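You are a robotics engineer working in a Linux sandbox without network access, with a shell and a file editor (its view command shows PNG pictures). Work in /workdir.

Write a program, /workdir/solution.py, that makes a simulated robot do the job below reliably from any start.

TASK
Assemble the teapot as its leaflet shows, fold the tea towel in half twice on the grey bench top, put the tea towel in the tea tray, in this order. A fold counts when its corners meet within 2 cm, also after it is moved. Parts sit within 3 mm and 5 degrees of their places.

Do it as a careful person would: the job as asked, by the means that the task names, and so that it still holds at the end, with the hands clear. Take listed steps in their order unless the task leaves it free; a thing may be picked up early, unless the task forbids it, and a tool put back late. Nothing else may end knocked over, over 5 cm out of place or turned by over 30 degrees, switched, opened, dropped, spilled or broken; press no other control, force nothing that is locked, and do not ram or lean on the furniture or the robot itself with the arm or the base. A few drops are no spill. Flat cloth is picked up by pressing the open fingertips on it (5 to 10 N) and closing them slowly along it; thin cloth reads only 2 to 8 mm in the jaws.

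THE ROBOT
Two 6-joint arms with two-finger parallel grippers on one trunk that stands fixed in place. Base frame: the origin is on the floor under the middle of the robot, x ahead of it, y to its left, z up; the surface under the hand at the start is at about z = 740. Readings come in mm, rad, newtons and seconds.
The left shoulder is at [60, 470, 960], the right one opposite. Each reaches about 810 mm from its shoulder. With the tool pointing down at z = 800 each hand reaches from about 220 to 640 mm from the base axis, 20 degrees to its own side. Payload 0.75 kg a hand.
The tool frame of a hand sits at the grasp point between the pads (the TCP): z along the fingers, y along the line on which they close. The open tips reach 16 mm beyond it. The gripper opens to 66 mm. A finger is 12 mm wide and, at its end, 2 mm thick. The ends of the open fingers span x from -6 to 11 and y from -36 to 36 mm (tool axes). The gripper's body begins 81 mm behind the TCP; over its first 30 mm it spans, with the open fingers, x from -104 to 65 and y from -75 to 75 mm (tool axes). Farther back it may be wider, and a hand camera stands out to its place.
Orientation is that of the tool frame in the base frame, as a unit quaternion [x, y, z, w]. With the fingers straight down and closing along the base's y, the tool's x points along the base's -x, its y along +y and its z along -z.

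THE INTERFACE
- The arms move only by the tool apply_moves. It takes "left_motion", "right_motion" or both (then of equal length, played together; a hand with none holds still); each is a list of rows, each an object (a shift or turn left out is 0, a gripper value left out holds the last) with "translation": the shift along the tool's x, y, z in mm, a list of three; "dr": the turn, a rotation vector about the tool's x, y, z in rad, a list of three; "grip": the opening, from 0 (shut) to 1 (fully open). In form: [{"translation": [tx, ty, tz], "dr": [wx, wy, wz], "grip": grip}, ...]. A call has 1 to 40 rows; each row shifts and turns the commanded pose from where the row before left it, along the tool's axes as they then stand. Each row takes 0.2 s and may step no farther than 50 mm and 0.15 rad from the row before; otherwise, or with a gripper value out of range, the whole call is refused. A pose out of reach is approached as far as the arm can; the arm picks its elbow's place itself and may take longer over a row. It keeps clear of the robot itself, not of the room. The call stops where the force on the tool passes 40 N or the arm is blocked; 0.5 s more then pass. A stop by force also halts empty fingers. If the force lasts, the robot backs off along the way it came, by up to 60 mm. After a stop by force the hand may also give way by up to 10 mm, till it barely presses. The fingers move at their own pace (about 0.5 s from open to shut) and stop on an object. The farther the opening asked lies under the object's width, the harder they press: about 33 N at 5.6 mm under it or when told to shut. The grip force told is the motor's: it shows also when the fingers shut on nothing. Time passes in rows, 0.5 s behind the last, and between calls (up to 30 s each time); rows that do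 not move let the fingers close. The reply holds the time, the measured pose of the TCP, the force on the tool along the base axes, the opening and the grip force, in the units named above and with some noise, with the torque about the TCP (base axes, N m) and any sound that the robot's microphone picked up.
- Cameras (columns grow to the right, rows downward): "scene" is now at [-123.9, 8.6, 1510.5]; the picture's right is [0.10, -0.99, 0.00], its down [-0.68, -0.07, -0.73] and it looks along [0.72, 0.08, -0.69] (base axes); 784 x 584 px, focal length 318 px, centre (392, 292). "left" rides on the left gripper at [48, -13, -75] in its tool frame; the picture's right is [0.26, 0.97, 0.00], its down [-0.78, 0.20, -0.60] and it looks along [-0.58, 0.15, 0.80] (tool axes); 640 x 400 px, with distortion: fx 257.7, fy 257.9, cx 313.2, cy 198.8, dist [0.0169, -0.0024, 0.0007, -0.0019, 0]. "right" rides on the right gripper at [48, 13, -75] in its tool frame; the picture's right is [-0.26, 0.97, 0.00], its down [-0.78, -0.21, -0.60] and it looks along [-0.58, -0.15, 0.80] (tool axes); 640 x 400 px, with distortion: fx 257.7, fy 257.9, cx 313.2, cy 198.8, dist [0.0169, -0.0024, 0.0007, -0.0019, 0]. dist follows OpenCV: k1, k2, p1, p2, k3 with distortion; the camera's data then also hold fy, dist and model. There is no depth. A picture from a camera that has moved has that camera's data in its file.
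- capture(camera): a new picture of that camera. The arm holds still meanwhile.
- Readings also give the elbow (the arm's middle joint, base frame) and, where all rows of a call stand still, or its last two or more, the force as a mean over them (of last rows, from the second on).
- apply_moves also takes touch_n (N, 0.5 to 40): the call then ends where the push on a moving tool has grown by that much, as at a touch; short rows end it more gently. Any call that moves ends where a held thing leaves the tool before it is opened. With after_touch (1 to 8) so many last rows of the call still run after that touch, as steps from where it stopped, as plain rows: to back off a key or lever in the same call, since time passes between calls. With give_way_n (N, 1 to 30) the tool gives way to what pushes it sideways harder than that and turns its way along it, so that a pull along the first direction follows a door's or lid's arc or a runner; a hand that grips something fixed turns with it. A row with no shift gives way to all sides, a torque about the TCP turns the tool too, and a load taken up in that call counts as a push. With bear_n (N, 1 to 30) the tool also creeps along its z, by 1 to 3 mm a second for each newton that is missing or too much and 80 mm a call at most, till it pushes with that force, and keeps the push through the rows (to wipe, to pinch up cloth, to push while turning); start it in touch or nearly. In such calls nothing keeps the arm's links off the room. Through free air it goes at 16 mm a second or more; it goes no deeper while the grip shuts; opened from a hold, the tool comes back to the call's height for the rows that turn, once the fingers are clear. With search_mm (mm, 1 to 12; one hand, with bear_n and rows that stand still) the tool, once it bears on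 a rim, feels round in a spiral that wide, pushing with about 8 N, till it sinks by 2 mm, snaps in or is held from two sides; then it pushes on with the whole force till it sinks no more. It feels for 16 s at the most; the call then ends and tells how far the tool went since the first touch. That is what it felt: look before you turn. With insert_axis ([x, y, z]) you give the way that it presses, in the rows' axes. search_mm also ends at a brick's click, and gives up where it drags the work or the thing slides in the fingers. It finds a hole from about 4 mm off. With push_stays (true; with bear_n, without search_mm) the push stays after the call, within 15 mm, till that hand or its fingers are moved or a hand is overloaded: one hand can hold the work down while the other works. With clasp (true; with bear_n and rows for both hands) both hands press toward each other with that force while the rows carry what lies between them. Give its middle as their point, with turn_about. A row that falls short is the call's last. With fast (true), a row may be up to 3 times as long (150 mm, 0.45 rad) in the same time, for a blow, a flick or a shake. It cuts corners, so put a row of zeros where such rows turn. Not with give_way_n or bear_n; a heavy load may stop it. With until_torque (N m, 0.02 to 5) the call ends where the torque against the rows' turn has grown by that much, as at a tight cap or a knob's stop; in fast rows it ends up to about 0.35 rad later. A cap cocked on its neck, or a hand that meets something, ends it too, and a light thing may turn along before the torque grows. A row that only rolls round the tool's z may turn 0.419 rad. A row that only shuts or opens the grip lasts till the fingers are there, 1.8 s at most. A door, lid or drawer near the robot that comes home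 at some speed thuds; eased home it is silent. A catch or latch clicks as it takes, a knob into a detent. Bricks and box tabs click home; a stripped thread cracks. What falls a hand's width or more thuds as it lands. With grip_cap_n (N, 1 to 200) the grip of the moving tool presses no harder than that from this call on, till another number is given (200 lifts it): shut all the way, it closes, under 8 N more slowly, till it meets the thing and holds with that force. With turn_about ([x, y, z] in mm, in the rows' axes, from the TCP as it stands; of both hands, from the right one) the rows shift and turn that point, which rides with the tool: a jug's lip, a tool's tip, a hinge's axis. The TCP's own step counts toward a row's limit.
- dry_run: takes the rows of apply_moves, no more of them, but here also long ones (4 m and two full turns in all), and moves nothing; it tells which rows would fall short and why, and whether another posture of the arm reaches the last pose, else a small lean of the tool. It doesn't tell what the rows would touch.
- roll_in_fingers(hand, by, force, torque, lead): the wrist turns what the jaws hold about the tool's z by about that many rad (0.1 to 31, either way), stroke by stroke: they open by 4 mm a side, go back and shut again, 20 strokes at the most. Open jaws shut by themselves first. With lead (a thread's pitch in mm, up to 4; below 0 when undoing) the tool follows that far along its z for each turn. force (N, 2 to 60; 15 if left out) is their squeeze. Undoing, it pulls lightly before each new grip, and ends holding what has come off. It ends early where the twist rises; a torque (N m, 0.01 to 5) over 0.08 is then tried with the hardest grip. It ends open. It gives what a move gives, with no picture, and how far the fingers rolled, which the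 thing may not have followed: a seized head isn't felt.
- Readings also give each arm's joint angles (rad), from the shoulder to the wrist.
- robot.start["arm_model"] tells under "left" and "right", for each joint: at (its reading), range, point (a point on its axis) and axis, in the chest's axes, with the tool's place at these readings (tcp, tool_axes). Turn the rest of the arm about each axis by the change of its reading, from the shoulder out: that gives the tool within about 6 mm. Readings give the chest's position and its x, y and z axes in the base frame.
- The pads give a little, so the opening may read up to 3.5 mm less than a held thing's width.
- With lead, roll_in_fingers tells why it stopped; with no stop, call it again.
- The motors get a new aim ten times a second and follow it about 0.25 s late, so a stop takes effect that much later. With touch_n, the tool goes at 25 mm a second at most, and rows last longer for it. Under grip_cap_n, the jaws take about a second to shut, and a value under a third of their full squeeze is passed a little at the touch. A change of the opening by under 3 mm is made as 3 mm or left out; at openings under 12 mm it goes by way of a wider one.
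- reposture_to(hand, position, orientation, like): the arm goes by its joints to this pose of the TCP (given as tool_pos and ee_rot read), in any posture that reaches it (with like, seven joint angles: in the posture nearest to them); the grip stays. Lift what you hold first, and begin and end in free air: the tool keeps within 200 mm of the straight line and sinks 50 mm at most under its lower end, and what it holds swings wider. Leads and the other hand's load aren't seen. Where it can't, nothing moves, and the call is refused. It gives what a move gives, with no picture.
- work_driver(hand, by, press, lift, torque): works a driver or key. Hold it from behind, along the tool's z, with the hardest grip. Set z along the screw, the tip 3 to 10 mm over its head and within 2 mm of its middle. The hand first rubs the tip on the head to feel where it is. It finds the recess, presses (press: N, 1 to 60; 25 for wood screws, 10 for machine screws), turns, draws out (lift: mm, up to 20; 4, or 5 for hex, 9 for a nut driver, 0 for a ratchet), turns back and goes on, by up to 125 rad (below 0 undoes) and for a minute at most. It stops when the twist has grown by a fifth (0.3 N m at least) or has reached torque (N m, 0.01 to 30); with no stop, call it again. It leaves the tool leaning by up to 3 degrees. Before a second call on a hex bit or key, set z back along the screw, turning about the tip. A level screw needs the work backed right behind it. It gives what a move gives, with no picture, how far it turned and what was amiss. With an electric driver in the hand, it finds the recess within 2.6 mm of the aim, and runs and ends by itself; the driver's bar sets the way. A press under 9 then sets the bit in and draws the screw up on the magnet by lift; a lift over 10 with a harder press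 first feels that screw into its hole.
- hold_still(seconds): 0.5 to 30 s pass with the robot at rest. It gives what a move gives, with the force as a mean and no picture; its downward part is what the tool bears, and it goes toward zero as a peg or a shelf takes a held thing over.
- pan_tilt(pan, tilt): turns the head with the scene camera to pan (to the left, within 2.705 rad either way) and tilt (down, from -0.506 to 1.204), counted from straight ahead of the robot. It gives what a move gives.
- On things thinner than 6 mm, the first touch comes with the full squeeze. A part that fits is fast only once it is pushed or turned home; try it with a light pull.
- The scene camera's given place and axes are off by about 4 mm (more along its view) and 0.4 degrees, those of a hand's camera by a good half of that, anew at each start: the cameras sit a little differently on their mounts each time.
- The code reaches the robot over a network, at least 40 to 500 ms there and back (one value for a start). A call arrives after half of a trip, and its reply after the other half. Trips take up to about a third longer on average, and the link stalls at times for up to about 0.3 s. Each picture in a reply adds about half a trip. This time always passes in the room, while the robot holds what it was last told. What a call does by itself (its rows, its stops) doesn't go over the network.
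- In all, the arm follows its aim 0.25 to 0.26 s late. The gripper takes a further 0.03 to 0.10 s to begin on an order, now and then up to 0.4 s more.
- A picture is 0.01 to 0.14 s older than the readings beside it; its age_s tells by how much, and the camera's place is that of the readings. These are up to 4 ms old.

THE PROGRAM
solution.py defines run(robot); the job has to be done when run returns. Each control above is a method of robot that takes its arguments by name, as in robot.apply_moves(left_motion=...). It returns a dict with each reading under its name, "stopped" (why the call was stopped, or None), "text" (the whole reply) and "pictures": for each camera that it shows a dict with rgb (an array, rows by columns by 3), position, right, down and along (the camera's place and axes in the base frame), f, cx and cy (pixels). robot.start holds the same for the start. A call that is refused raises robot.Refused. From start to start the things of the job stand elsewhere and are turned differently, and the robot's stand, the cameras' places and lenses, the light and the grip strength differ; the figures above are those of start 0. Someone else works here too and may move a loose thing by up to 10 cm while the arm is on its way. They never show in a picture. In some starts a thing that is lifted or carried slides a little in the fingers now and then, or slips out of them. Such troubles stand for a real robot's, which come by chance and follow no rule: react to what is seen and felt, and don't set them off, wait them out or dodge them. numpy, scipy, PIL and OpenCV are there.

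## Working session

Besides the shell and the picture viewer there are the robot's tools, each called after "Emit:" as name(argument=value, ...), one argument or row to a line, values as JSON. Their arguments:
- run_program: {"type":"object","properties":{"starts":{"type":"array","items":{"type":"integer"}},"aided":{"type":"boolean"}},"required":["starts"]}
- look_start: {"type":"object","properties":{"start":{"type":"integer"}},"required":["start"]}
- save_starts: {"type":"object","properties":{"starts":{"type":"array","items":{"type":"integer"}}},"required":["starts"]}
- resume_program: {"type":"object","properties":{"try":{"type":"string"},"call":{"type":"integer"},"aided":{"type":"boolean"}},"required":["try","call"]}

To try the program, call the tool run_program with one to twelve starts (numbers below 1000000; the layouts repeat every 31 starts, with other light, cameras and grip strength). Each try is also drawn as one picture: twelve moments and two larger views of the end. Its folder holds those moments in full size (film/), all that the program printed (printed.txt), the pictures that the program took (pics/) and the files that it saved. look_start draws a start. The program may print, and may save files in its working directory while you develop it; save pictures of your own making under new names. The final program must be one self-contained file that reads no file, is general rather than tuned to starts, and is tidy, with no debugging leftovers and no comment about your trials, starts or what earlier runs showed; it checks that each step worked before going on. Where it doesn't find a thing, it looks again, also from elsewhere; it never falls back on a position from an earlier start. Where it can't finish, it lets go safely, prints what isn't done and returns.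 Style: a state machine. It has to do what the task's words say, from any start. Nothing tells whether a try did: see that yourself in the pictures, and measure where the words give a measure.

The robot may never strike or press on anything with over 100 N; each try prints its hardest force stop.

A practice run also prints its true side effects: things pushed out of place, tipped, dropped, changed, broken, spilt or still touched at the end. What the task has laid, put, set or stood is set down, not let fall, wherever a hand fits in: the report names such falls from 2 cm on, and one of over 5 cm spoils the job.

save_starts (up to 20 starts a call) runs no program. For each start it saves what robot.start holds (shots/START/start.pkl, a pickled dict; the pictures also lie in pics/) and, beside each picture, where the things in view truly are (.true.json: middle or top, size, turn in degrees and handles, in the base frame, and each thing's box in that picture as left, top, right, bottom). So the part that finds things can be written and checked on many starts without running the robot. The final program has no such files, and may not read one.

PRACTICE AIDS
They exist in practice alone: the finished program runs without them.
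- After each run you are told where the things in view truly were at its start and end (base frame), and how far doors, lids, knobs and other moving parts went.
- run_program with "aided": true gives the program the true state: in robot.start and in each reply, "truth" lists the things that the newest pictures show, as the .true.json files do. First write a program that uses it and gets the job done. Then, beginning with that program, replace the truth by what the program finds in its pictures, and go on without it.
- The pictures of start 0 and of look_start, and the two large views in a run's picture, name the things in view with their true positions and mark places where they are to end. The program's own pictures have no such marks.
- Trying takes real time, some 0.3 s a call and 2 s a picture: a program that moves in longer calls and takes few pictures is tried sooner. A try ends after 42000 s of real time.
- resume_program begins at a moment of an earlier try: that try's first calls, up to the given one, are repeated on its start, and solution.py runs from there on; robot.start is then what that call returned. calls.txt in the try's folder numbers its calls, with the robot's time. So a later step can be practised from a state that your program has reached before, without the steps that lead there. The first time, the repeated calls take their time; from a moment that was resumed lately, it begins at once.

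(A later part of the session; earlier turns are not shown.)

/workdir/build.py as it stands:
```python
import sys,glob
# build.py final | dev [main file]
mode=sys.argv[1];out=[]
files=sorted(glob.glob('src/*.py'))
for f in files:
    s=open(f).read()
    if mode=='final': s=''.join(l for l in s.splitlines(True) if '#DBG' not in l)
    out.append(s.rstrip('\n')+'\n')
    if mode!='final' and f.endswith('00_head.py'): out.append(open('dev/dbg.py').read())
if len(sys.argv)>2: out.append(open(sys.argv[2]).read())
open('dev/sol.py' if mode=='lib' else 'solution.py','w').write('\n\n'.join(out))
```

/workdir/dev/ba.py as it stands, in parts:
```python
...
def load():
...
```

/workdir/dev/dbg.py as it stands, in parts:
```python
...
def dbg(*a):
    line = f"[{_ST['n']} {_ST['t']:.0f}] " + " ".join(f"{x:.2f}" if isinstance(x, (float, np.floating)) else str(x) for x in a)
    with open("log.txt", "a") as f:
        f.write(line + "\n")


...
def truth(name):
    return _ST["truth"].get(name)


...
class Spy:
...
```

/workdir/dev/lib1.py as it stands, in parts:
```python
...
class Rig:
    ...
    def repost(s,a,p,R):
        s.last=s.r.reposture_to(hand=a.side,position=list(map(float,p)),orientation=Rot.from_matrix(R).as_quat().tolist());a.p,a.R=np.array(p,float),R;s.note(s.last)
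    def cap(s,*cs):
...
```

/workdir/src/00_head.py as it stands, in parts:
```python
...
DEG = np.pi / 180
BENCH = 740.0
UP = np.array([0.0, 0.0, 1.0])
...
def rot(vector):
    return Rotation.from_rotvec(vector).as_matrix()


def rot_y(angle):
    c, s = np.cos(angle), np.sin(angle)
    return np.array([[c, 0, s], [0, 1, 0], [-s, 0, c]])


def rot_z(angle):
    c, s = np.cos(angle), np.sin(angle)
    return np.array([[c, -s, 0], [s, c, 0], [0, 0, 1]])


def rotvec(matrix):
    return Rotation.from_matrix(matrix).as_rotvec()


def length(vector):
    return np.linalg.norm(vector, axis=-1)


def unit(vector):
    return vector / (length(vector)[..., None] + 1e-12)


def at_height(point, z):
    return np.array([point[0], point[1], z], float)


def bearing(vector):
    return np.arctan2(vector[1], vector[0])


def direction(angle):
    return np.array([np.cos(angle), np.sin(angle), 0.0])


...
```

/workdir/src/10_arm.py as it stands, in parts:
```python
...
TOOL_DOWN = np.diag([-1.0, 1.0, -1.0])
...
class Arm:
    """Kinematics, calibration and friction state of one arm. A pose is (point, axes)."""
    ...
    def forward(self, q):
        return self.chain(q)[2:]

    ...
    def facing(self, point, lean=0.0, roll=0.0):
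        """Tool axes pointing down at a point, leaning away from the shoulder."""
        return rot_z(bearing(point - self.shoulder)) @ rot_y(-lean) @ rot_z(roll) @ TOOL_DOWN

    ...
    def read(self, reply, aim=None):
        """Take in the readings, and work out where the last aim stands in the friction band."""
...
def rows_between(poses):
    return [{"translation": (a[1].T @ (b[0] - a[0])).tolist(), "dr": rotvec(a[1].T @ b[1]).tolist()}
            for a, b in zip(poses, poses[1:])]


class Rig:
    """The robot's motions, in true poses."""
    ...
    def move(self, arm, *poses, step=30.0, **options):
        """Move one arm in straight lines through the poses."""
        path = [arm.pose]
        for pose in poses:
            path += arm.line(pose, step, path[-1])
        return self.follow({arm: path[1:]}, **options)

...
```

View /tmp/m.png

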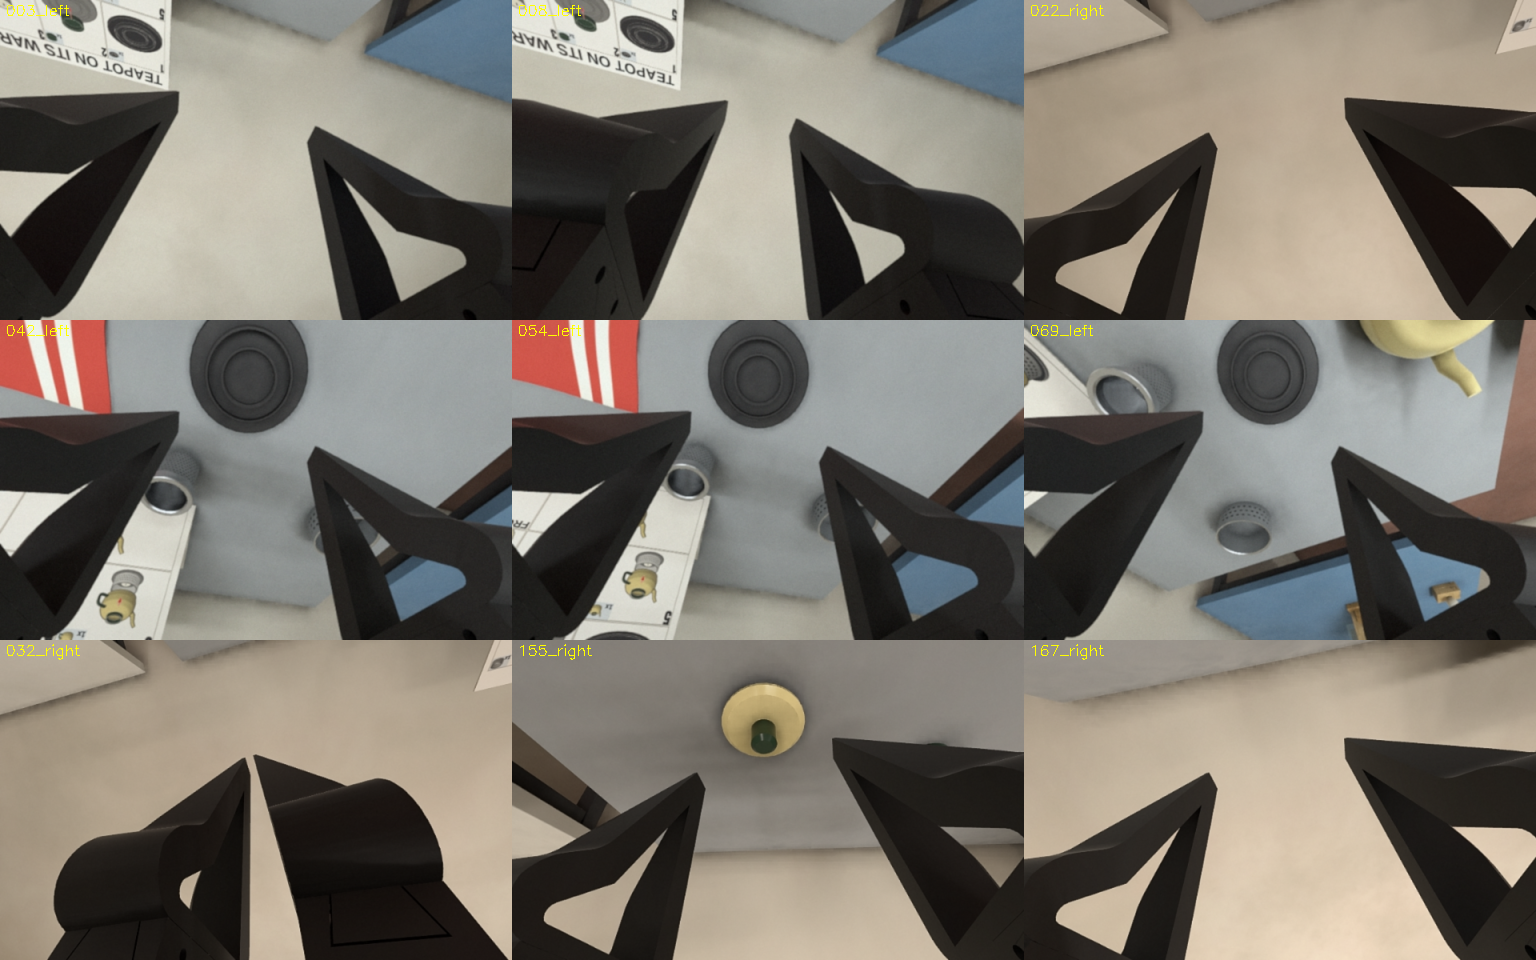

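```bash
cd /workdir && cat > src/20_view.py <<'E'
# ---------------------------------------------------------------- pictures

# A finger's edges as the hand camera sees them, and its hull; y counts outward from its pad.
FINGER_EDGES = np.array([[[7.3, 0.0, 15.6], [1.3, -0.1, 15.5]],
                         [[-1.8, 0.2, 12.5], [-22.26, 5.91, -43.5]],
                         [[9.44, 2.83, 13.5], [15.83, 16.83, -18.5]]])
FINGER_HULLS = [np.array([[9.3, 0, 15.6], [-0.7, 0, 15.6], [9.3, 2.5, 15.6], [-28, 7, -58], [19, 24, -35],
                          [5, 34, -62]]),
                np.array([[20, 5, -32], [21, 24, -35], [20, 34, -50], [5, 34, -62]])]


def on_fingers(points, opening):
    """Points of one finger, placed on both in the tool frame."""
    return [(points + [0, opening / 2, 0]) * [1, sign, 1] for sign in (1, -1)]


class View:
    """A picture with the pose of its camera; a hand's picture follows that arm's calibration."""

    def __init__(self, picture, arm=None):
        self.rgb = picture["rgb"]
        self.focal = np.array([picture["f"], picture.get("fy", picture["f"])])
        self.centre = np.array([picture["cx"], picture["cy"]])
        self.distortion = np.array(picture.get("dist", np.zeros(5)), float)
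        self.arm = arm
        hidden = np.pad(np.zeros(np.subtract(self.rgb.shape[:2], 2), np.uint8), 1, constant_values=1)
        if arm:
            self.joints, self.opening = arm.joints, arm.opening
            self.follow_arm()
            for hull in FINGER_HULLS:
                for points in on_fingers(hull, self.opening):
                    pixels = self.lens((points - arm.mount[0]) @ arm.mount[1]).astype(np.int32)
                    cv2.fillConvexPoly(hidden, cv2.convexHull(pixels), 1)
        else:
            self.eye = np.array(picture["position"], float)
            self.axes = rot(rotvec(np.column_stack([picture[key] for key in ("right", "down", "along")])))
        self.clear = cv2.dilate(hidden, np.ones((9, 9))) == 0
        self.tone = cv2.GaussianBlur(np.log(self.rgb.astype(np.float32) + 25), (0, 0), 0.7)
        slope = cv2.Sobel(self.tone, -1, 1, 0) + 1j * cv2.Sobel(self.tone, -1, 0, 1)
        # The direction across the edges at each pixel, as a complex number with its angle doubled.
        self.grain = (slope ** 2).sum(2) / ((abs(slope) ** 2).sum(2) + 0.05)

    def follow_arm(self):
        point, axes = self.tool = self.arm.forward(self.joints + self.arm.offset)
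        self.eye, self.axes = point + axes @ self.arm.mount[0], axes @ self.arm.mount[1]

    def lens(self, points):
        """Pixels of points given in the camera's frame."""
        k1, k2, p1, p2, _ = self.distortion
        x, y = np.moveaxis(points[..., :2] / np.maximum(points[..., 2:], 1), -1, 0)
        r2 = np.minimum(x * x + y * y, 4)
        gain = 1 + k1 * r2 + k2 * r2 * r2 + np.clip(2 * p1 * y + 2 * p2 * x, -0.1, 0.1)
        return np.stack([x * gain + p2 * r2, y * gain + p1 * r2], -1) * self.focal + self.centre

    def project(self, points):
        return self.lens((points - self.eye) @ self.axes)

    def cast(self, pixel, z):
        """The point at height z that a pixel shows."""
        ideal = cv2.undistortPoints(((pixel - self.centre) / self.focal).reshape(1, 1, 2), np.eye(3), self.distortion)
        ray = self.axes @ np.append(ideal, 1)
        return self.eye + ray * (z - self.eye[2]) / min(ray[2], -0.05)

    def sample(self, image, pixels):
        x, y = np.moveaxis(np.rint(pixels).astype(int), -1, 0)
        return image[np.clip(y, 0, image.shape[0] - 1), np.clip(x, 0, image.shape[1] - 1)]

    def shows(self, points):
        return self.sample(self.clear, self.project(points))

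    def bench_tone(self):
        """The colour of the bare bench, which the other colours are measured against."""
        pixels = self.project(np.mgrid[260:880:10, -480:560:10, BENCH:BENCH + 1].reshape(3, -1).T)
        tones = self.sample(self.tone, pixels[self.sample(self.clear, pixels)])
        grey = tones[np.ptp(tones, axis=1) < 0.22]
        return np.median(grey if len(grey) > 20 else self.tone[self.clear], axis=0)

    def nearest_edges(self, pixels, normals, reach):
        """How far along each normal the likeliest edge lies, and its weight from 0 to 1."""
        steps = np.arange(-reach - 1, reach + 1.01, 0.5)
        tones = 0
        for side in (-1, 0, 1):
            spots = (pixels + side * normals[:, ::-1] * [1, -1])[:, None] + normals[:, None] * steps[:, None]
            tones += cv2.remap(self.tone, spots.astype(np.float32), None, cv2.INTER_CUBIC,
                               borderMode=cv2.BORDER_REPLICATE)
        slope = length(tones[:, 2:] - tones[:, :-2])
        before, peak, after, steps = slope[:, :-2], slope[:, 1:-1], slope[:, 2:], steps[2:-2]
        merit = np.sqrt(peak) * ((peak >= before) & (peak > after)) * np.exp(-(steps / reach) ** 2)
        best = np.arange(len(pixels)), merit.argmax(1)
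        fine = 0.25 * (after - before)[best] / ((2 * peak - before - after)[best] + 1e-9)
        return steps[best[1]] + np.clip(fine, -0.5, 0.5), np.minimum(peak[best] / 0.3, 1) * (merit[best] > 0)


def normals_of(pixels, ahead):
    return unit((ahead - pixels)[:, ::-1] * [1, -1])


def calibrate_mount(arm, pictures):
    """Find where the camera sits on the hand from the fingers, which stay put in all its pictures."""
    view = View({**pictures[0], "rgb": np.mean([picture["rgb"] for picture in pictures], axis=0)}, arm)
    view.tone = cv2.GaussianBlur(view.rgb.astype(np.float32) / 100, (0, 0), 0.8)
    start, end = np.concatenate(on_fingers(FINGER_EDGES, arm.opening)).transpose(1, 0, 2)
    shares = np.linspace(0, 1, 14)[:, None, None]
    points, ahead = [(start + (end - start) * t).reshape(-1, 3) for t in (shares, shares + 0.01)]
    place, axes = arm.mount

    def mount(change):
        return place + 2 * change[:3], rot(0.25 * DEG * change[3:]) @ axes

    def project(spots, change):
        return view.lens((spots - mount(change)[0]) @ mount(change)[1])

    change = np.zeros(6)
    for reach in (22, 10, 4, 2):
        pixels = project(points, change)
        normals = normals_of(pixels, project(ahead, change))
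        gaps, weights = view.nearest_edges(pixels, normals, reach)
        weights *= ((pixels > 3) & (pixels < np.array(view.rgb.shape[1::-1]) - 4)).all(1)
        change = least_squares(
            lambda c: np.append((((project(points, c) - pixels) * normals).sum(1) - gaps) * weights, 0.3 * c),
            change, loss="soft_l1", f_scale=0.15 * reach).x
    dbg("mount", arm.side, change, np.median(abs(gaps)))  #DBG
    arm.mount = mount(change)
E
cat > src/30_parts.py <<'E'
# ---------------------------------------------------------------- the teapot's parts

class Part:
    """A round part, given by its section (radius, height) and recognised by outline and colour.

    creases: corners of the section that show as lines even where they are no silhouette.
    patches: circles (radius, height) on it, each with its colour against the bench.
    """

    def __init__(self, name, section, creases, patches):
        self.name, self.creases, self.patches = name, creases, patches
        self.section = np.array(section, float)
        self.radius, self.height = self.section.max(0)
        solid = np.zeros((420, 280), np.uint8)
        cv2.fillPoly(solid, [np.rint((self.section + [0, 2]) * 4).astype(np.int32)], 1)
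        self.solid = cv2.erode(solid, np.ones((3, 3))) > 0

    def hides(self, points, eye):
        """Which of the points the part hides from the eye, all in its own frame."""
        rays = unit(eye - points)
        first = np.maximum(((UP * self.height / 2 - points) * rays).sum(1) - 70, 1.2)
        spots = points[:, None] + rays[:, None] * (first[:, None] + np.arange(140))[..., None]
        return self.solid[np.clip(spots[..., 2] * 4 + 8.5, 0, 419).astype(int),
                          np.minimum(length(spots[..., :2]) * 4 + 0.5, 279).astype(int)].any(1)

    def outline(self, eye, step):
        """Points on the lines that show from the eye, and points just ahead of them on those lines."""
        far = length(eye[:2]) + 1e-6
        sides = np.roll(self.section, -1, 0) - self.section
        found = []
        for index, (r, z) in enumerate(self.section):
            (dr0, dz0), (dr, dz) = sides[index - 1], sides[index]
            if r == 0:
                continue
            angles = np.linspace(-np.pi, np.pi, int(2 * np.pi * r / step) + 4, endpoint=False)
            below, above = [b * (far * np.cos(angles) - r) > a * (eye[2] - z) for a, b in ((dr0, dz0), (dr, dz))]
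            shown = (below != above) & (dr0 * dz > dz0 * dr) | below & above & (index in self.creases)
            found += [[(r, z, angle), (r, z, angle + 0.01)] for angle in angles[shown]]
            cosine = (r + dr / dz * (eye[2] - z)) / far if dz > 0 else 1
            count = int(np.hypot(dr, dz) / step + 0.5) if abs(cosine) < 0.95 else 0
            found += [[(r + dr * t, z + dz * t, sign * np.arccos(cosine)) for t in ((k + 0.5) / count, (k + 0.6) / count)]
                      for k in range(count) for sign in (1, -1)]
        r, z, angle = np.array(found).T
        points, ahead = np.stack([r * np.cos(angle + bearing(eye)), r * np.sin(angle + bearing(eye)), z], -1)
        shown = ~self.hides(points, eye)
        return points[shown], ahead[shown]

    def swatches(self, eye):
        """Visible points on the patches, and their colours."""
        circle = np.array([direction(angle) for angle in np.arange(12) * 30 * DEG])
        points = np.concatenate([r * circle + z * UP for r, z, _ in self.patches])
        colours = np.repeat([colour for _, _, colour in self.patches], len(circle), axis=0)
        shown = ~self.hides(points, eye)
        return points[shown], colours[shown]


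Z=(0,0,0)
BASE = Part("warmer base",
            [(0, 0), (60, 0), (60, 5), (44, 5), (44, 11.5), (42.5, 13), (41, 13), (41, 5), (28, 5), (28, 10.5),
             (26.5, 10.5), (25.5, 9.5), (25.5, 5), (0, 5)], [6, 9], [(52, 5, Z), (34, 5, Z)])
DISH = Part("candle dish", [(0, 0), (23.8, 0), (23.8, 13), (21.5, 13), (20.3, 11.5), (20.3, 3), (0, 3)],
            [2], [(22.5, 13, Z), (23.8, 7, Z), (10,3,Z)])
TEALIGHT = Part("tealight", [(0, 0), (19, 0), (19, 16), (0, 16)], [2], [(11, 16, Z)])
RING = Part("warmer ring", [(46, 0), (49, 0), (49, 45), (46, 45)], [2], [(49, 22, Z), (46, 30, Z)])
TEAPOT = Part("teapot",
              [(0, 0), (45, 0), (45, 6), (51, 6.5), (60.4, 22.7), (61, 40), (60.8, 50.8), (53, 67.7), (40, 75.5),
               (28.7, 80), (28.7, 92), (25.6, 92), (25.6, 79), (50, 50), (40, 10), (0, 10)],
              [9], [(47, 71.5, Z), (57, 60, Z), (28.7, 86, Z)])
STRAINER = Part("strainer", [(0, 0), (24.4, 0), (24.4, 55.8), (29, 55.8), (29, 67), (23, 67), (22, 65.5), (22, 3), (0, 3)],
                [4], [(24.4, 25, Z), (22, 45, Z), (29,61,Z)])
LID = Part("lid", [(0, 0), (20, 0), (20, 8.2), (30, 8.2), (30, 10.2), (25.7, 14.2), (8.6, 14.3), (8.6, 29), (5.7, 32), (0, 32)],
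           [6], [(20, 14.3, Z), (8.6, 23, Z)])
PARTS = [BASE, DISH, TEALIGHT, RING, TEAPOT, STRAINER, LID]
E
python3 build.py lib && cat > dev/col.py <<'E'
import sys,json;sys.path.insert(0,'dev')
from sol import *
np.set_printoptions(precision=2)
C={}
for s in range(40):
    d=pickle.load(open(f'shots/{s}/start.pkl','rb'));v=View(d['pictures']['scene']);b=v.bench_tone()
    T={t['name'].split()[-1]:t for t in json.load(open(f'shots/{s}/pics/000_scene.true.json'))['things']}
    if s<6:print(b)
    for p in PARTS:
        t=T.get(p.name.split()[-1])
        if not t: continue
        pos=at_height(t['centre'],740);P=p.patches
        for k,q in enumerate(P):
            p.patches=[q];pts,_=p.swatches(v.eye-pos);c=np.median(v.sample(v.tone,v.project(pts+pos)),0)-b
            C.setdefault((p.name,q[:2]),[]).append([c.mean(),c[0]-c[1],c[1]-c[2]])
        p.patches=P
for k,c in C.items(): print(k,*np.percentile(c,[15,50,85],axis=0))
d=pickle.load(open('runs/005_start1/log.pkl','rb'))['log'];ims=[]
for i0,side in((0,'left'),(7,'right')):
    a=Arm(side);a.read(d[i0]['read']);calibrate_mount(a,[d[i0]['pic']]);print(a.mount[0],rotvec(a.mount[1])*57.3)
    a=Arm(side);a.read(d[i0]['read']);calibrate_mount(a,[e['pic'] for e in d[14:] if e['side']==side][::(6 if i0==0 else 2)]);print(a.mount[0],rotvec(a.mount[1])*57.3)
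    for i in(0,2,4):
        a.read(d[i0+i]['read']);v=View(d[i0+i]['pic'],a);im=v.rgb[...,::-1].copy();im[~v.clear,2]=200;ims.append(cv2.resize(im,None,fx=.6,fy=.6))
cv2.imwrite('/tmp/m.png',np.vstack([np.hstack(ims[:3]),np.hstack(ims[3:])]))
E
python3 dev/col.py
```

```text
[5.11 5.09 4.99]
[5.09 5.06 5.02]
[5.12 5.11 5.1 ]
[4.94 4.92 4.89]
[5.07 5.03 4.97]
[5.1  5.07 4.97]
('warmer base', (52, 5)) [-0.89  0.02 -0.01] [-0.84  0.02 -0.  ] [-0.79  0.03  0.  ]
('warmer base', (34, 5)) [-0.97  0.02 -0.02] [-0.92  0.02 -0.01] [-0.87  0.03  0.  ]
('candle dish', (22.5, 13)) [-0.86 -0.16  0.04] [-0.67 -0.13  0.12] [-0.38 -0.04  0.15]
('candle dish', (23.8, 7)) [-0.83 -0.18  0.01] [-0.66 -0.09  0.09] [-0.18 -0.02  0.17]
('candle dish', (10, 3)) [-0.88 -0.24  0.17] [-0.83 -0.22  0.19] [-0.8  -0.18  0.21]
('tealight', (11, 16)) [0.18 0.01 0.01] [0.36 0.02 0.04] [0.42 0.03 0.05]
('warmer ring', (49, 22)) [-0.39 -0.01 -0.02] [-0.35 -0.   -0.01] [-0.31 -0.   -0.01]
('warmer ring', (46, 30)) [-0.46 -0.02 -0.02] [-0.42 -0.01 -0.02] [-0.34 -0.   -0.01]
('teapot', (47, 71.5)) [0.18 0.06 0.23] [0.22 0.07 0.26] [0.25 0.08 0.28]
('teapot', (57, 60)) [0.05 0.07 0.21] [0.12 0.07 0.25] [0.19 0.08 0.27]
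('teapot', (28.7, 86)) [-0.65  0.01  0.27] [-0.38  0.04  0.33] [0.21 0.06 0.38]
('strainer', (24.4, 25)) [-0.4  -0.01 -0.02] [-0.34 -0.   -0.01] [-0.3   0.   -0.01]
('strainer', (22, 45)) [-0.93 -0.01 -0.03] [-0.83 -0.   -0.01] [-0.66  0.01  0.01]
('strainer', (29, 61)) [-0.33 -0.01 -0.01] [-0.26  0.   -0.  ] [-0.16  0.03  0.02]
('lid', (20, 14.3)) [-0.22  0.04  0.1 ] [0.16 0.06 0.25] [0.21 0.07 0.27]
('lid', (8.6, 23)) [-0.74 -0.06  0.14] [-0.45  0.02  0.27] [-0.01  0.06  0.36]
[ 47.34 -10.99 -76.02] [-31.65 -23.79  72.39]
[ 47.4  -10.93 -76.16] [-31.63 -23.82  72.4 ]
[ 49.47  11.83 -74.76] [-25.66 -33.53 101.08]
[ 49.57  11.91 -74.94] [-25.66 -33.58 101.09]
```

View /tmp/m.png

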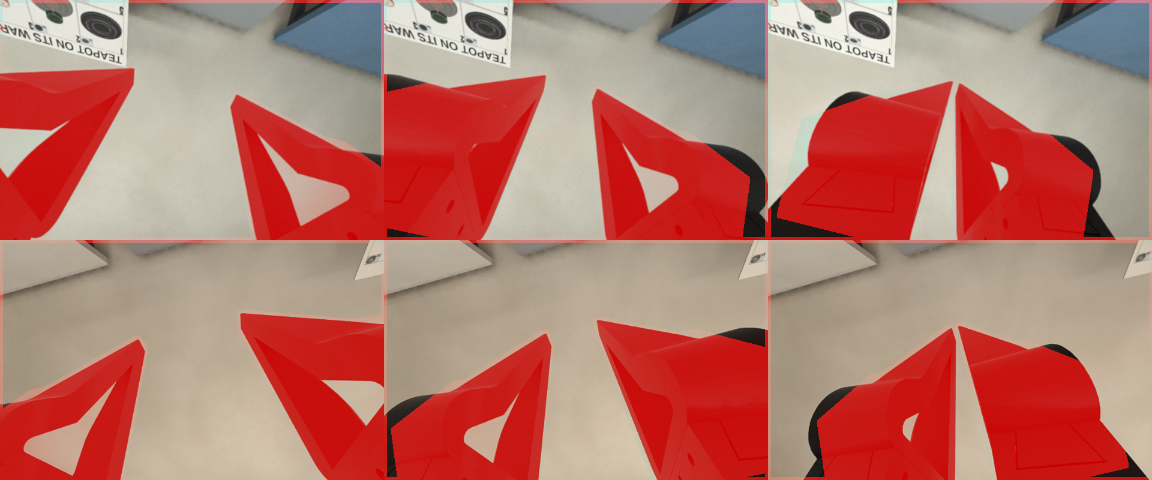

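```bash
cd /workdir && python3 - <<'E'
s=open('src/20_view.py').read()
s=s.replace("np.array([[20, 5, -32], [21, 24, -35], [20, 34, -50], [5, 34, -62]])]","np.array([[19, 8, -31], [21, 23, -33], [17, 34, -35], [8, 44, -46], [-25, 60, -66], [-25, 20, -66]])]")
s=s.replace('''        self.grain = (slope ** 2).sum(2) / ((abs(slope) ** 2).sum(2) + 0.05)
''','''        self.grain = (slope ** 2).sum(2) / ((abs(slope) ** 2).sum(2) + 0.05)
        # Lightness, red over green and green over blue, each against the bare bench.
        self.colour = (self.tone - self.bench_tone()) @ np.float32([[1 / 3, 1, 0], [1 / 3, -1, 1], [1 / 3, 0, -1]])
''').replace('''        """The colour of the bare bench, which the other colours are measured against."""\n''','')
open('src/20_view.py','w').write(s)
s=open('src/30_parts.py').read()
s=s[:s.index('Z=(0,0,0)')]+'''BLACK, STEEL, WHITE = (-0.87, 0.02, 0.0), (-0.35, 0.0, -0.01), (0.38, 0.02, 0.04)
GREEN, CREAM = (-0.83, -0.22, 0.19), (0.19, 0.07, 0.26)
BASE = Part("warmer base",
            [(0, 0), (60, 0), (60, 5), (44, 5), (44, 11.5), (42.5, 13), (41, 13), (41, 5), (28, 5), (28, 10.5),
             (26.5, 10.5), (25.5, 9.5), (25.5, 5), (0, 5)], [6, 9], [(55, 5, BLACK), (34, 5, BLACK)])
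DISH = Part("candle dish", [(0, 0), (23.8, 0), (23.8, 13), (21.5, 13), (20.3, 11.5), (20.3, 3), (0, 3)],
            [2], [(22.5, 13, GREEN), (12, 3, GREEN)])
TEALIGHT = Part("tealight", [(0, 0), (19, 0), (19, 16), (0, 16)], [2], [(11, 16, WHITE)])
RING = Part("warmer ring", [(46, 0), (49, 0), (49, 45), (46, 45)], [2], [(49, 22, STEEL), (46, 30, STEEL)])
TEAPOT = Part("teapot",
              [(0, 0), (45, 0), (45, 6), (51, 6.5), (60.4, 22.7), (61, 40), (60.8, 50.8), (53, 67.7), (40, 75.5),
               (28.7, 80), (28.7, 92), (25.6, 92), (25.6, 79), (50, 50), (40, 10), (0, 10)],
              [9], [(47, 71.5, CREAM), (57, 60, CREAM)])
STRAINER = Part("strainer",
                [(0, 0), (24.4, 0), (24.4, 55.8), (29, 55.8), (29, 67), (23, 67), (22, 65.5), (22, 3), (0, 3)],
                [4], [(24.4, 25, STEEL), (22, 45, BLACK), (29, 61, STEEL)])
LID = Part("lid", [(0, 0), (20, 0), (20, 8.2), (30, 8.2), (30, 10.2), (25.7, 14.2), (8.6, 14.3), (8.6, 29),
                   (5.7, 32), (0, 32)], [6], [(20, 14.3, CREAM), (4, 32, GREEN)])
PARTS = [BASE, DISH, TEALIGHT, RING, TEAPOT, STRAINER, LID]
UPRIGHT = np.eye(3)


class Sighting:
    """A part's pose as one picture shows it. screens holds the poses of parts that may hide it."""

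    def __init__(self, view, part, pose, screens=None):
        self.view, self.part, self.screens = view, part, screens or {}
        self.foot, self.axes = pose
        self.merit = self.share = 0.0

    @property
    def distance(self):
        return length(self.view.eye - self.foot)

    @property
    def tilt(self):
        return np.arccos(min(self.axes[2, 2], 1))

    def unscreened(self, points):
        shown = np.ones(len(points), bool)
        for part, (foot, axes) in self.screens.items():
            if part is not self.part:
                shown &= ~part.hides((points - foot) @ axes, (self.view.eye - foot) @ axes)
        return shown

    def lines(self):
        """The outline's points, their pixels and the normals there."""
        step = max(2 * self.distance / self.view.focal[0], self.part.radius / 12)
        outline = self.part.outline((self.view.eye - self.foot) @ self.axes, step)
        points, ahead = self.foot + np.array(outline) @ self.axes.T
        shown = self.unscreened(points)
        pixels = self.view.project(points[shown])
        return points[shown], pixels, normals_of(pixels, self.view.project(ahead[shown]))

    def search(self, reach):
        """Slide the part to where outline and colours match best, within so many pixels."""
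        view = self.view
        points, pixels, normals = self.lines()
        swatches, colours = self.part.swatches((view.eye - self.foot) @ self.axes)
        swatches = self.foot + swatches @ self.axes.T
        shown = self.unscreened(swatches)
        if len(points) < 10 or not shown.any():
            self.merit = self.share = 0.0
            return self
        shifts = np.mgrid[-reach:reach + 1, -reach:reach + 1].reshape(2, -1, 1).transpose(1, 2, 0)

        def mean_in_view(values, spots):
            clear = view.sample(view.clear, spots)
            return (values * clear).mean(1) / np.maximum(clear.mean(1), 0.45)

        match = view.sample(view.grain, pixels + shifts) * (normals @ [1, -1j]) ** 2
        spots = view.project(swatches[shown]) + shifts
        misfit = length((view.sample(view.colour, spots) - colours[shown]) / [0.45, 0.16, 0.16])
        merit = mean_in_view(match.real, pixels + shifts) * np.sqrt(mean_in_view(np.exp(-misfit ** 2), spots))
        best = merit.argmax()
        self.merit, self.share = merit[best], view.sample(view.clear, pixels + shifts[best]).mean()
        if self.merit > 0 and reach:
            middle = points.mean(0)
            self.foot = self.foot + view.cast(view.project(middle) + shifts[best], middle[2]) - middle
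        return self

    def refine(self, rise=1.5, tip=0.5 * DEG):
        """Fit the outline to the edges. rise and tip: how far height and tilt may be off."""
        view, foot, axes = self.view, self.foot, self.axes
        pivot = axes[:, 2] * self.part.height / 2

        def pose(change):
            turn = rot([*change[3:] * tip, 0])
            return foot + change[:3] * [20, 20, rise] + pivot - turn @ pivot, turn @ axes

        def errors(change):
            place, turned = pose(change)
            misses = ((view.project(place + own @ turned.T) - pixels) * normals).sum(1) - gaps
            return np.append(misses * weights / np.sqrt(1 + (3 * misses / reach) ** 2), change)

        change = np.zeros(5)
        for reach in (6, 4, 3, 2, 2) if self.distance < 300 else (3, 2, 2):
            points, pixels, normals = self.lines()
            clear = view.sample(view.clear, pixels)
            if clear.sum() < 10:
                break
            gaps, weights = view.nearest_edges(pixels, normals, reach)
            weights *= clear * np.sqrt(120 / clear.sum())
            own = (points - self.foot) @ self.axes
            change = least_squares(errors, change, max_nfev=8).x
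            self.foot, self.axes = pose(change)
        return self.search(0)


def scan(view, part):
    """The best match for a part anywhere on the bench."""
    cells = np.mgrid[230:880:80, -720:900:100, BENCH:BENCH + 1].reshape(3, -1).T
    reaches = (60 * view.focal[0] / np.maximum((cells - view.eye) @ view.axes[:, 2], 300)).astype(int)
    found = [Sighting(view, part, (cell, UPRIGHT)).search(reach)
             for cell, reach, shown in zip(cells, reaches, view.shows(cells)) if shown]
    found.sort(key=lambda sighting: -sighting.merit)
    return max((sighting.search(2).refine() for sighting in found[:4]), key=lambda sighting: sighting.merit)
'''
open('src/30_parts.py','w').write(s)
E
cat > dev/survey0.py <<'E'
def run(robot):
    robot=Spy(robot);g=Rig(robot);D={'hand':[]}
    for a in g.arms:
        p=np.array([230,a.sign*660,1060.]);g.move(a,(at_height(a.pose[0],max(1040,a.pose[0][2])),a.pose[1]),(p,a.facing(p)))
    robot.pan_tilt(pan=0.05,tilt=0.88)
    r=robot.capture(camera='scene');D['scene']=r['pictures']['scene'];D['truth']=r['truth']
    for a in g.arms:
        P=sorted([at_height(truth(p.name.split()[-1])['centre'],740+p.height/2) for p in PARTS if truth(p.name.split()[-1])],key=lambda p:length(p-a.shoulder))[:3]
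        for k,t in enumerate(P):
            for side,slant in ((1,25),(-1,50)):
                side*=(-1)**k
                for sl in range(slant,70,5):
                    h=bearing(t-a.shoulder)+side*35*DEG
                    A=rot_z(h)@rot_y(-np.clip(sl-25,0,25)*DEG)@TOOL_DOWN
                    eye=at_height(t,1010)-direction(h)*(1010-t[2])*np.tan(sl*DEG)
                    pose=(eye-A@a.mount[0],A)
                    if a.reaches(pose) and pose[0][0]<520: break
                else: dbg('skip',a.side,t);continue
                g.move(a,pose);r=robot.capture(camera=a.side)
                D['hand'].append(dict(side=a.side,q=a.joints,w=a.opening,pic=r['pictures'][a.side],truth=r['truth']))
        p=np.array([230,a.sign*660,1060.]);g.move(a,(p,a.facing(p)))
    a=g.left
    for y in(150,300):
      for x in(260,240,220,200,180):
        A=rot_z(-np.pi/2)@TOOL_DOWN
        path=[a.pose,(np.array([330,y,1000.]),A),(np.array([330,y,757.]),A),(np.array([x,y,757.]),A)]
        dbg(x,y,robot.dry_run(left_motion=rows_between(path))['text'][:400])
    pickle.dump(D,open('d.pkl','wb'))
E
python3 build.py lib; python3 build.py dev dev/survey0.py
```

```text
(no output)
```

Emit:
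run_program(
  starts=[3,4,6,8,11,19,25,27],
  aided=true,
)

```text
start 3: the program ran to its end; ended at 74 s after 40 calls; force stops 0; side effects: none; picture: runs/008_start3/film.png
truly, at the start (base frame, mm): teapot warmer base middle [469.0, 262.0, 746.0], turned -93.0 degrees; candle dish middle [584.0, -47.0, 746.0], turned 97.0 degrees; tealight middle [566.0, -428.0, 748.0], turned -140.0 degrees; warmer ring middle [552.0, 451.0, 762.0], turned 77.0 degrees; enamel teapot middle [294.0, 294.0, 786.0], turned -110.0 degrees; tea strainer middle [593.0, 237.0, 773.0], turned 23.0 degrees; teapot lid middle [448.0, -572.0, 756.0], turned 2.0 degrees; tea towel middle [402.0, -69.0, 741.0], its own corners [[241.0, -263.0, 741.0], [521.0, -284.0, 741.0], [556.0, 117.0, 741.0], [276.0, 137.0, 743.0]], 100% lying open; grey bench top top [550.0, -50.0, 740.0], turned -90.0 degrees; tray top [339.0, -379.0, 746.0], turned -92.0 degrees; tea tray middle [339.0, -379.0, 749.0], turned -92.0 degrees
truly, at the end (base frame, mm): teapot warmer base middle [469.0, 262.0, 746.0], turned -93.0 degrees; candle dish middle [584.0, -47.0, 746.0], turned 97.0 degrees; tealight middle [566.0, -428.0, 748.0], turned -140.0 degrees; warmer ring middle [552.0, 451.0, 762.0], turned 77.0 degrees; enamel teapot middle [294.0, 294.0, 786.0], turned -110.0 degrees; tea strainer middle [593.0, 237.0, 773.0], turned 23.0 degrees; teapot lid middle [448.0, -572.0, 756.0], turned 2.0 degrees; tea towel middle [402.0, -69.0, 741.0], its own corners [[241.0, -263.0, 741.0], [521.0, -284.0, 741.0], [556.0, 117.0, 741.0], [276.0, 137.0, 743.0]], 100% lying open; grey bench top top [550.0, -50.0, 740.0], turned -90.0 degrees; tray top [339.0, -379.0, 746.0],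 turned -92.0 degrees; tea tray middle [339.0, -379.0, 749.0], turned -92.0 degrees; notched panel middle [460.0, 975.0, 865.0], turned -90.0 degrees

start 4: the program ran to its end; ended at 75 s after 40 calls; force stops 0; side effects: none; picture: runs/008_start4/film.png
truly, at the start (base frame, mm): teapot warmer base middle [432.0, 190.0, 746.0], turned -89.0 degrees; candle dish middle [567.0, -164.0, 746.0], turned 29.0 degrees; tealight middle [715.0, -225.0, 748.0], turned 146.0 degrees; warmer ring middle [574.0, 328.0, 762.0], turned -117.0 degrees; enamel teapot middle [272.0, 297.0, 786.0], turned -99.0 degrees; tea strainer middle [425.0, 456.0, 773.0], turned 54.0 degrees; teapot lid middle [606.0, -516.0, 756.0], turned 13.0 degrees; tea towel middle [353.0, -102.0, 741.0], its own corners [[182.0, -288.0, 741.0], [462.0, -322.0, 741.0], [516.0, 77.0, 741.0], [237.0, 110.0, 744.0]], 100% lying open; grey bench top top [550.0, -100.0, 740.0], turned -90.0 degrees; tray top [334.0, -459.0, 746.0], turned -93.0 degrees; tea tray middle [334.0, -459.0, 749.0], turned -93.0 degrees
truly, at the end (base frame, mm): teapot warmer base middle [432.0, 190.0, 746.0], turned -89.0 degrees; candle dish middle [567.0, -164.0, 746.0], turned 29.0 degrees; tealight middle [715.0, -225.0, 748.0], turned 146.0 degrees; warmer ring middle [574.0, 328.0, 762.0], turned -117.0 degrees; enamel teapot middle [272.0, 297.0, 786.0], turned -99.0 degrees; tea strainer middle [425.0, 456.0, 773.0], turned 54.0 degrees; teapot lid middle [606.0, -516.0, 756.0], turned 13.0 degrees; tea towel middle [353.0, -102.0, 741.0], its own corners [[182.0, -288.0, 741.0], [462.0, -322.0, 741.0], [516.0, 77.0, 741.0], [237.0, 110.0, 744.0]], 100% lying open; grey bench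 top top [550.0, -100.0, 740.0], turned -90.0 degrees; tray top [334.0, -459.0, 746.0], turned -93.0 degrees; tea tray middle [334.0, -459.0, 749.0], turned -93.0 degrees; notched panel middle [460.0, 925.0, 865.0], turned -90.0 degrees; bulb holder middle [260.0, 940.0, 752.0], turned -90.0 degrees; notched panel middle [460.0, 975.0, 865.0], turned -90.0 degrees

start 6: the program ran to its end; ended at 72 s after 38 calls; force stops 0; side effects: none; picture: runs/008_start6/film.png
truly, at the start (base frame, mm): teapot warmer base middle [426.0, 329.0, 746.0], turned -95.0 degrees; candle dish middle [567.0, 147.0, 746.0], turned -4.0 degrees; tealight middle [711.0, -345.0, 748.0], turned -1.0 degrees; warmer ring middle [479.0, 557.0, 762.0], turned 120.0 degrees; enamel teapot middle [267.0, 407.0, 786.0], turned -97.0 degrees; tea strainer middle [553.0, 311.0, 773.0], turned 21.0 degrees; teapot lid middle [692.0, -156.0, 756.0], turned 58.0 degrees; tea towel middle [364.0, 69.0, 741.0], its own corners [[209.0, -131.0, 741.0], [490.0, -142.0, 741.0], [512.0, 260.0, 741.0], [231.0, 271.0, 744.0]], 100% lying open; grey bench top top [550.0, 50.0, 740.0], turned -90.0 degrees; tray top [354.0, -297.0, 746.0], turned -93.0 degrees; teapot leaflet middle [756.0, 219.0, 873.0], turned -95.0 degrees
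truly, at the end (base frame, mm): teapot warmer base middle [426.0, 329.0, 746.0], turned -95.0 degrees; candle dish middle [567.0, 147.0, 746.0], turned -4.0 degrees; tealight middle [711.0, -345.0, 748.0], turned -1.0 degrees; warmer ring middle [479.0, 557.0, 762.0], turned 120.0 degrees; enamel teapot middle [267.0, 407.0, 786.0], turned -97.0 degrees; tea strainer middle [553.0, 311.0, 773.0], turned 21.0 degrees; teapot lid middle [692.0, -156.0, 756.0], turned 58.0 degrees; tea towel middle [364.0, 69.0, 741.0], its own corners [[209.0, -131.0, 741.0], [490.0, -142.0, 741.0], [512.0, 260.0, 741.0], [231.0, 271.0, 744.0]], 100% lying open; grey bench top top [550.0, 50.0, 740.0], turned -90.0 degrees; tray top [354.0, -297.0, 746.0], turned -93.0 degrees

start 8: the program ran to its end; ended at 72 s after 40 calls; force stops 0; side effects: none; picture: runs/008_start8/film.png
truly, at the start (base frame, mm): teapot warmer base middle [431.0, 325.0, 746.0], turned -92.0 degrees; candle dish middle [668.0, -172.0, 746.0], turned 175.0 degrees; tealight middle [679.0, -254.0, 748.0], turned 100.0 degrees; warmer ring middle [532.0, 453.0, 762.0], turned 90.0 degrees; enamel teapot middle [277.0, 340.0, 786.0], turned -82.0 degrees; tea strainer middle [586.0, 260.0, 773.0], turned 126.0 degrees; teapot lid middle [600.0, -397.0, 756.0], turned -158.0 degrees; tea towel middle [342.0, -10.0, 741.0], its own corners [[184.0, -207.0, 741.0], [465.0, -223.0, 741.0], [493.0, 179.0, 741.0], [212.0, 194.0, 744.0]], 100% lying open; grey bench top top [550.0, 0.0, 740.0], turned -90.0 degrees; tray top [371.0, -353.0, 746.0], turned -88.0 degrees; tea tray middle [371.0, -353.0, 749.0], turned -88.0 degrees
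truly, at the end (base frame, mm): teapot warmer base middle [431.0, 325.0, 746.0], turned -92.0 degrees; candle dish middle [668.0, -172.0, 746.0], turned 175.0 degrees; tealight middle [679.0, -254.0, 748.0], turned 100.0 degrees; warmer ring middle [532.0, 453.0, 762.0], turned 90.0 degrees; enamel teapot middle [277.0, 340.0, 786.0], turned -82.0 degrees; tea strainer middle [586.0, 260.0, 773.0], turned 126.0 degrees; teapot lid middle [600.0, -397.0, 756.0], turned -158.0 degrees; tea towel middle [342.0, -10.0, 741.0], its own corners [[184.0, -207.0, 741.0], [465.0, -223.0, 741.0], [493.0, 179.0, 741.0], [212.0, 194.0, 744.0]], 100% lying open; grey bench top top [550.0, 0.0, 740.0], turned -90.0 degrees; tray top [371.0, -353.0, 746.0], turned -88.0 degrees

start 11: the program ran to its end; ended at 70 s after 38 calls; force stops 0; side effects: none; picture: runs/008_start11/film.png
truly, at the start (base frame, mm): teapot warmer base middle [525.0, 490.0, 746.0], turned -65.0 degrees; candle dish middle [544.0, -56.0, 746.0], turned -173.0 degrees; tealight middle [623.0, 127.0, 748.0], turned 75.0 degrees; warmer ring middle [615.0, 712.0, 762.0], turned 11.0 degrees; enamel teapot middle [253.0, 528.0, 786.0], turned 76.0 degrees; tea strainer middle [481.0, 635.0, 773.0], turned 27.0 degrees; teapot lid middle [471.0, -335.0, 756.0], turned -98.0 degrees; tea towel middle [385.0, 201.0, 741.0], its own corners [[236.0, -4.0, 742.0], [518.0, -6.0, 741.0], [527.0, 397.0, 741.0], [245.0, 399.0, 744.0]], 100% lying open; grey bench top top [550.0, 200.0, 740.0], turned -90.0 degrees; tray top [335.0, -148.0, 746.0], turned -92.0 degrees; tea tray middle [335.0, -148.0, 749.0], turned -92.0 degrees; teapot leaflet middle [779.0, 401.0, 873.0], turned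 -81.0 degrees
truly, at the end (base frame, mm): teapot warmer base middle [525.0, 490.0, 746.0], turned -65.0 degrees; candle dish middle [544.0, -56.0, 746.0], turned -173.0 degrees; tealight middle [623.0, 127.0, 748.0], turned 75.0 degrees; warmer ring middle [615.0, 712.0, 762.0], turned 11.0 degrees; enamel teapot middle [253.0, 528.0, 786.0], turned 76.0 degrees; tea strainer middle [481.0, 635.0, 773.0], turned 27.0 degrees; teapot lid middle [471.0, -335.0, 756.0], turned -98.0 degrees; tea towel middle [385.0, 201.0, 741.0], its own corners [[236.0, -4.0, 742.0], [518.0, -6.0, 741.0], [527.0, 397.0, 741.0], [245.0, 399.0, 744.0]], 100% lying open; grey bench top top [550.0, 200.0, 740.0], turned -90.0 degrees; tray top [335.0, -148.0, 746.0], turned -92.0 degrees

start 19: the program ran to its end; ended at 69 s after 40 calls; force stops 0; side effects: none; picture: runs/008_start19/film.png
truly, at the start (base frame, mm): teapot warmer base middle [499.0, 242.0, 746.0], turned -80.0 degrees; candle dish middle [614.0, -101.0, 746.0], turned -106.0 degrees; tealight middle [628.0, -295.0, 748.0], turned -111.0 degrees; warmer ring middle [637.0, 284.0, 762.0], turned 87.0 degrees; enamel teapot middle [319.0, 336.0, 786.0], turned -93.0 degrees; tea strainer middle [518.0, 369.0, 773.0], turned 123.0 degrees; teapot lid middle [753.0, -448.0, 756.0], turned 83.0 degrees; tea towel middle [435.0, -49.0, 741.0], its own corners [[286.0, -254.0, 742.0], [568.0, -256.0, 741.0], [577.0, 147.0, 741.0], [295.0, 149.0, 744.0]], 100% lying open; grey bench top top [600.0, -50.0, 740.0], turned -90.0 degrees; tray top [410.0, -398.0, 746.0], turned -109.0 degrees; tea tray middle [410.0, -398.0, 749.0], turned -109.0 degrees
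truly, at the end (base frame, mm): teapot warmer base middle [499.0, 242.0, 746.0], turned -80.0 degrees; candle dish middle [614.0, -101.0, 746.0], turned -106.0 degrees; tealight middle [628.0, -295.0, 748.0], turned -111.0 degrees; warmer ring middle [637.0, 284.0, 762.0], turned 87.0 degrees; enamel teapot middle [319.0, 336.0, 786.0], turned -93.0 degrees; tea strainer middle [518.0, 369.0, 773.0], turned 123.0 degrees; teapot lid middle [753.0, -448.0, 756.0], turned 83.0 degrees; tea towel middle [435.0, -49.0, 741.0], its own corners [[286.0, -254.0, 742.0], [568.0, -256.0, 741.0], [577.0, 147.0, 741.0], [295.0, 149.0, 744.0]], 100% lying open; grey bench top top [600.0, -50.0, 740.0], turned -90.0 degrees; tray top [410.0, -398.0, 746.0], turned -109.0 degrees; tea tray middle [410.0, -398.0, 749.0], turned -109.0 degrees

start 25: the program ran to its end; ended at 61 s after 40 calls; force stops 0; side effects: none; picture: runs/008_start25/film.png
truly, at the start (base frame, mm): teapot warmer base middle [428.0, 413.0, 746.0], turned -87.0 degrees; candle dish middle [589.0, -254.0, 746.0], turned -119.0 degrees; tealight middle [590.0, -155.0, 748.0], turned 68.0 degrees; warmer ring middle [579.0, 463.0, 762.0], turned 78.0 degrees; enamel teapot middle [278.0, 435.0, 786.0], turned -85.0 degrees; tea strainer middle [454.0, 564.0, 773.0], turned -144.0 degrees; teapot lid middle [713.0, -420.0, 756.0], turned 56.0 degrees; tea towel middle [439.0, 104.0, 741.0], its own corners [[289.0, -99.0, 741.0], [570.0, -104.0, 741.0], [582.0, 299.0, 741.0], [301.0, 303.0, 743.0]], 100% lying open; grey bench top top [550.0, 100.0, 740.0], turned -90.0 degrees; tray top [373.0, -267.0, 746.0], turned -100.0 degrees; teapot leaflet middle [766.0, 300.0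, 873.0], turned -88.0 degrees
truly, at the end (base frame, mm): teapot warmer base middle [428.0, 413.0, 746.0], turned -87.0 degrees; candle dish middle [589.0, -254.0, 746.0], turned -119.0 degrees; tealight middle [590.0, -155.0, 748.0], turned 68.0 degrees; warmer ring middle [579.0, 463.0, 762.0], turned 78.0 degrees; enamel teapot middle [278.0, 435.0, 786.0], turned -85.0 degrees; tea strainer middle [454.0, 564.0, 773.0], turned -144.0 degrees; teapot lid middle [713.0, -420.0, 756.0], turned 56.0 degrees; tea towel middle [439.0, 104.0, 741.0], its own corners [[289.0, -99.0, 741.0], [570.0, -104.0, 741.0], [582.0, 299.0, 741.0], [301.0, 303.0, 743.0]], 100% lying open; grey bench top top [550.0, 100.0, 740.0], turned -90.0 degrees; tray top [373.0, -267.0, 746.0], turned -100.0 degrees

start 27: the program ran to its end; ended at 68 s after 40 calls; force stops 0; side effects: none; picture: runs/008_start27/film.png
truly, at the start (base frame, mm): teapot warmer base middle [485.0, 259.0, 746.0], turned -88.0 degrees; candle dish middle [695.0, -423.0, 746.0], turned -178.0 degrees; tealight middle [621.0, -415.0, 748.0], turned 20.0 degrees; warmer ring middle [618.0, 305.0, 762.0], turned 88.0 degrees; enamel teapot middle [316.0, 340.0, 786.0], turned -85.0 degrees; tea strainer middle [460.0, 461.0, 773.0], turned 160.0 degrees; teapot lid middle [722.0, -278.0, 756.0], turned -74.0 degrees; tea towel middle [448.0, -65.0, 741.0], its own corners [[300.0, -268.0, 748.0], [579.0, -265.0, 760.0], [590.0, 130.0, 741.0], [309.0, 132.0, 743.0]], 100% lying open; grey bench top top [600.0, -50.0, 740.0], turned -90.0 degrees; tray top [420.0, -364.0, 746.0], turned -88.0 degrees; tea tray middle [420.0, -364.0, 749.0], turned -88.0 degrees
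truly, at the end (base frame, mm): teapot warmer base middle [485.0, 259.0, 746.0], turned -88.0 degrees; candle dish middle [695.0, -423.0, 746.0], turned -178.0 degrees; tealight middle [621.0, -415.0, 748.0], turned 20.0 degrees; warmer ring middle [618.0, 305.0, 762.0], turned 88.0 degrees; enamel teapot middle [316.0, 340.0, 786.0], turned -85.0 degrees; tea strainer middle [460.0, 461.0, 773.0], turned 160.0 degrees; teapot lid middle [722.0, -278.0, 756.0], turned -74.0 degrees; tea towel middle [448.0, -65.0, 741.0], its own corners [[300.0, -268.0, 748.0], [579.0, -265.0, 760.0], [590.0, 130.0, 741.0], [309.0, 132.0, 743.0]], 100% lying open; grey bench top top [600.0, -50.0, 740.0], turned -90.0 degrees; tray top [420.0, -364.0, 746.0], turned -88.0 degrees
```

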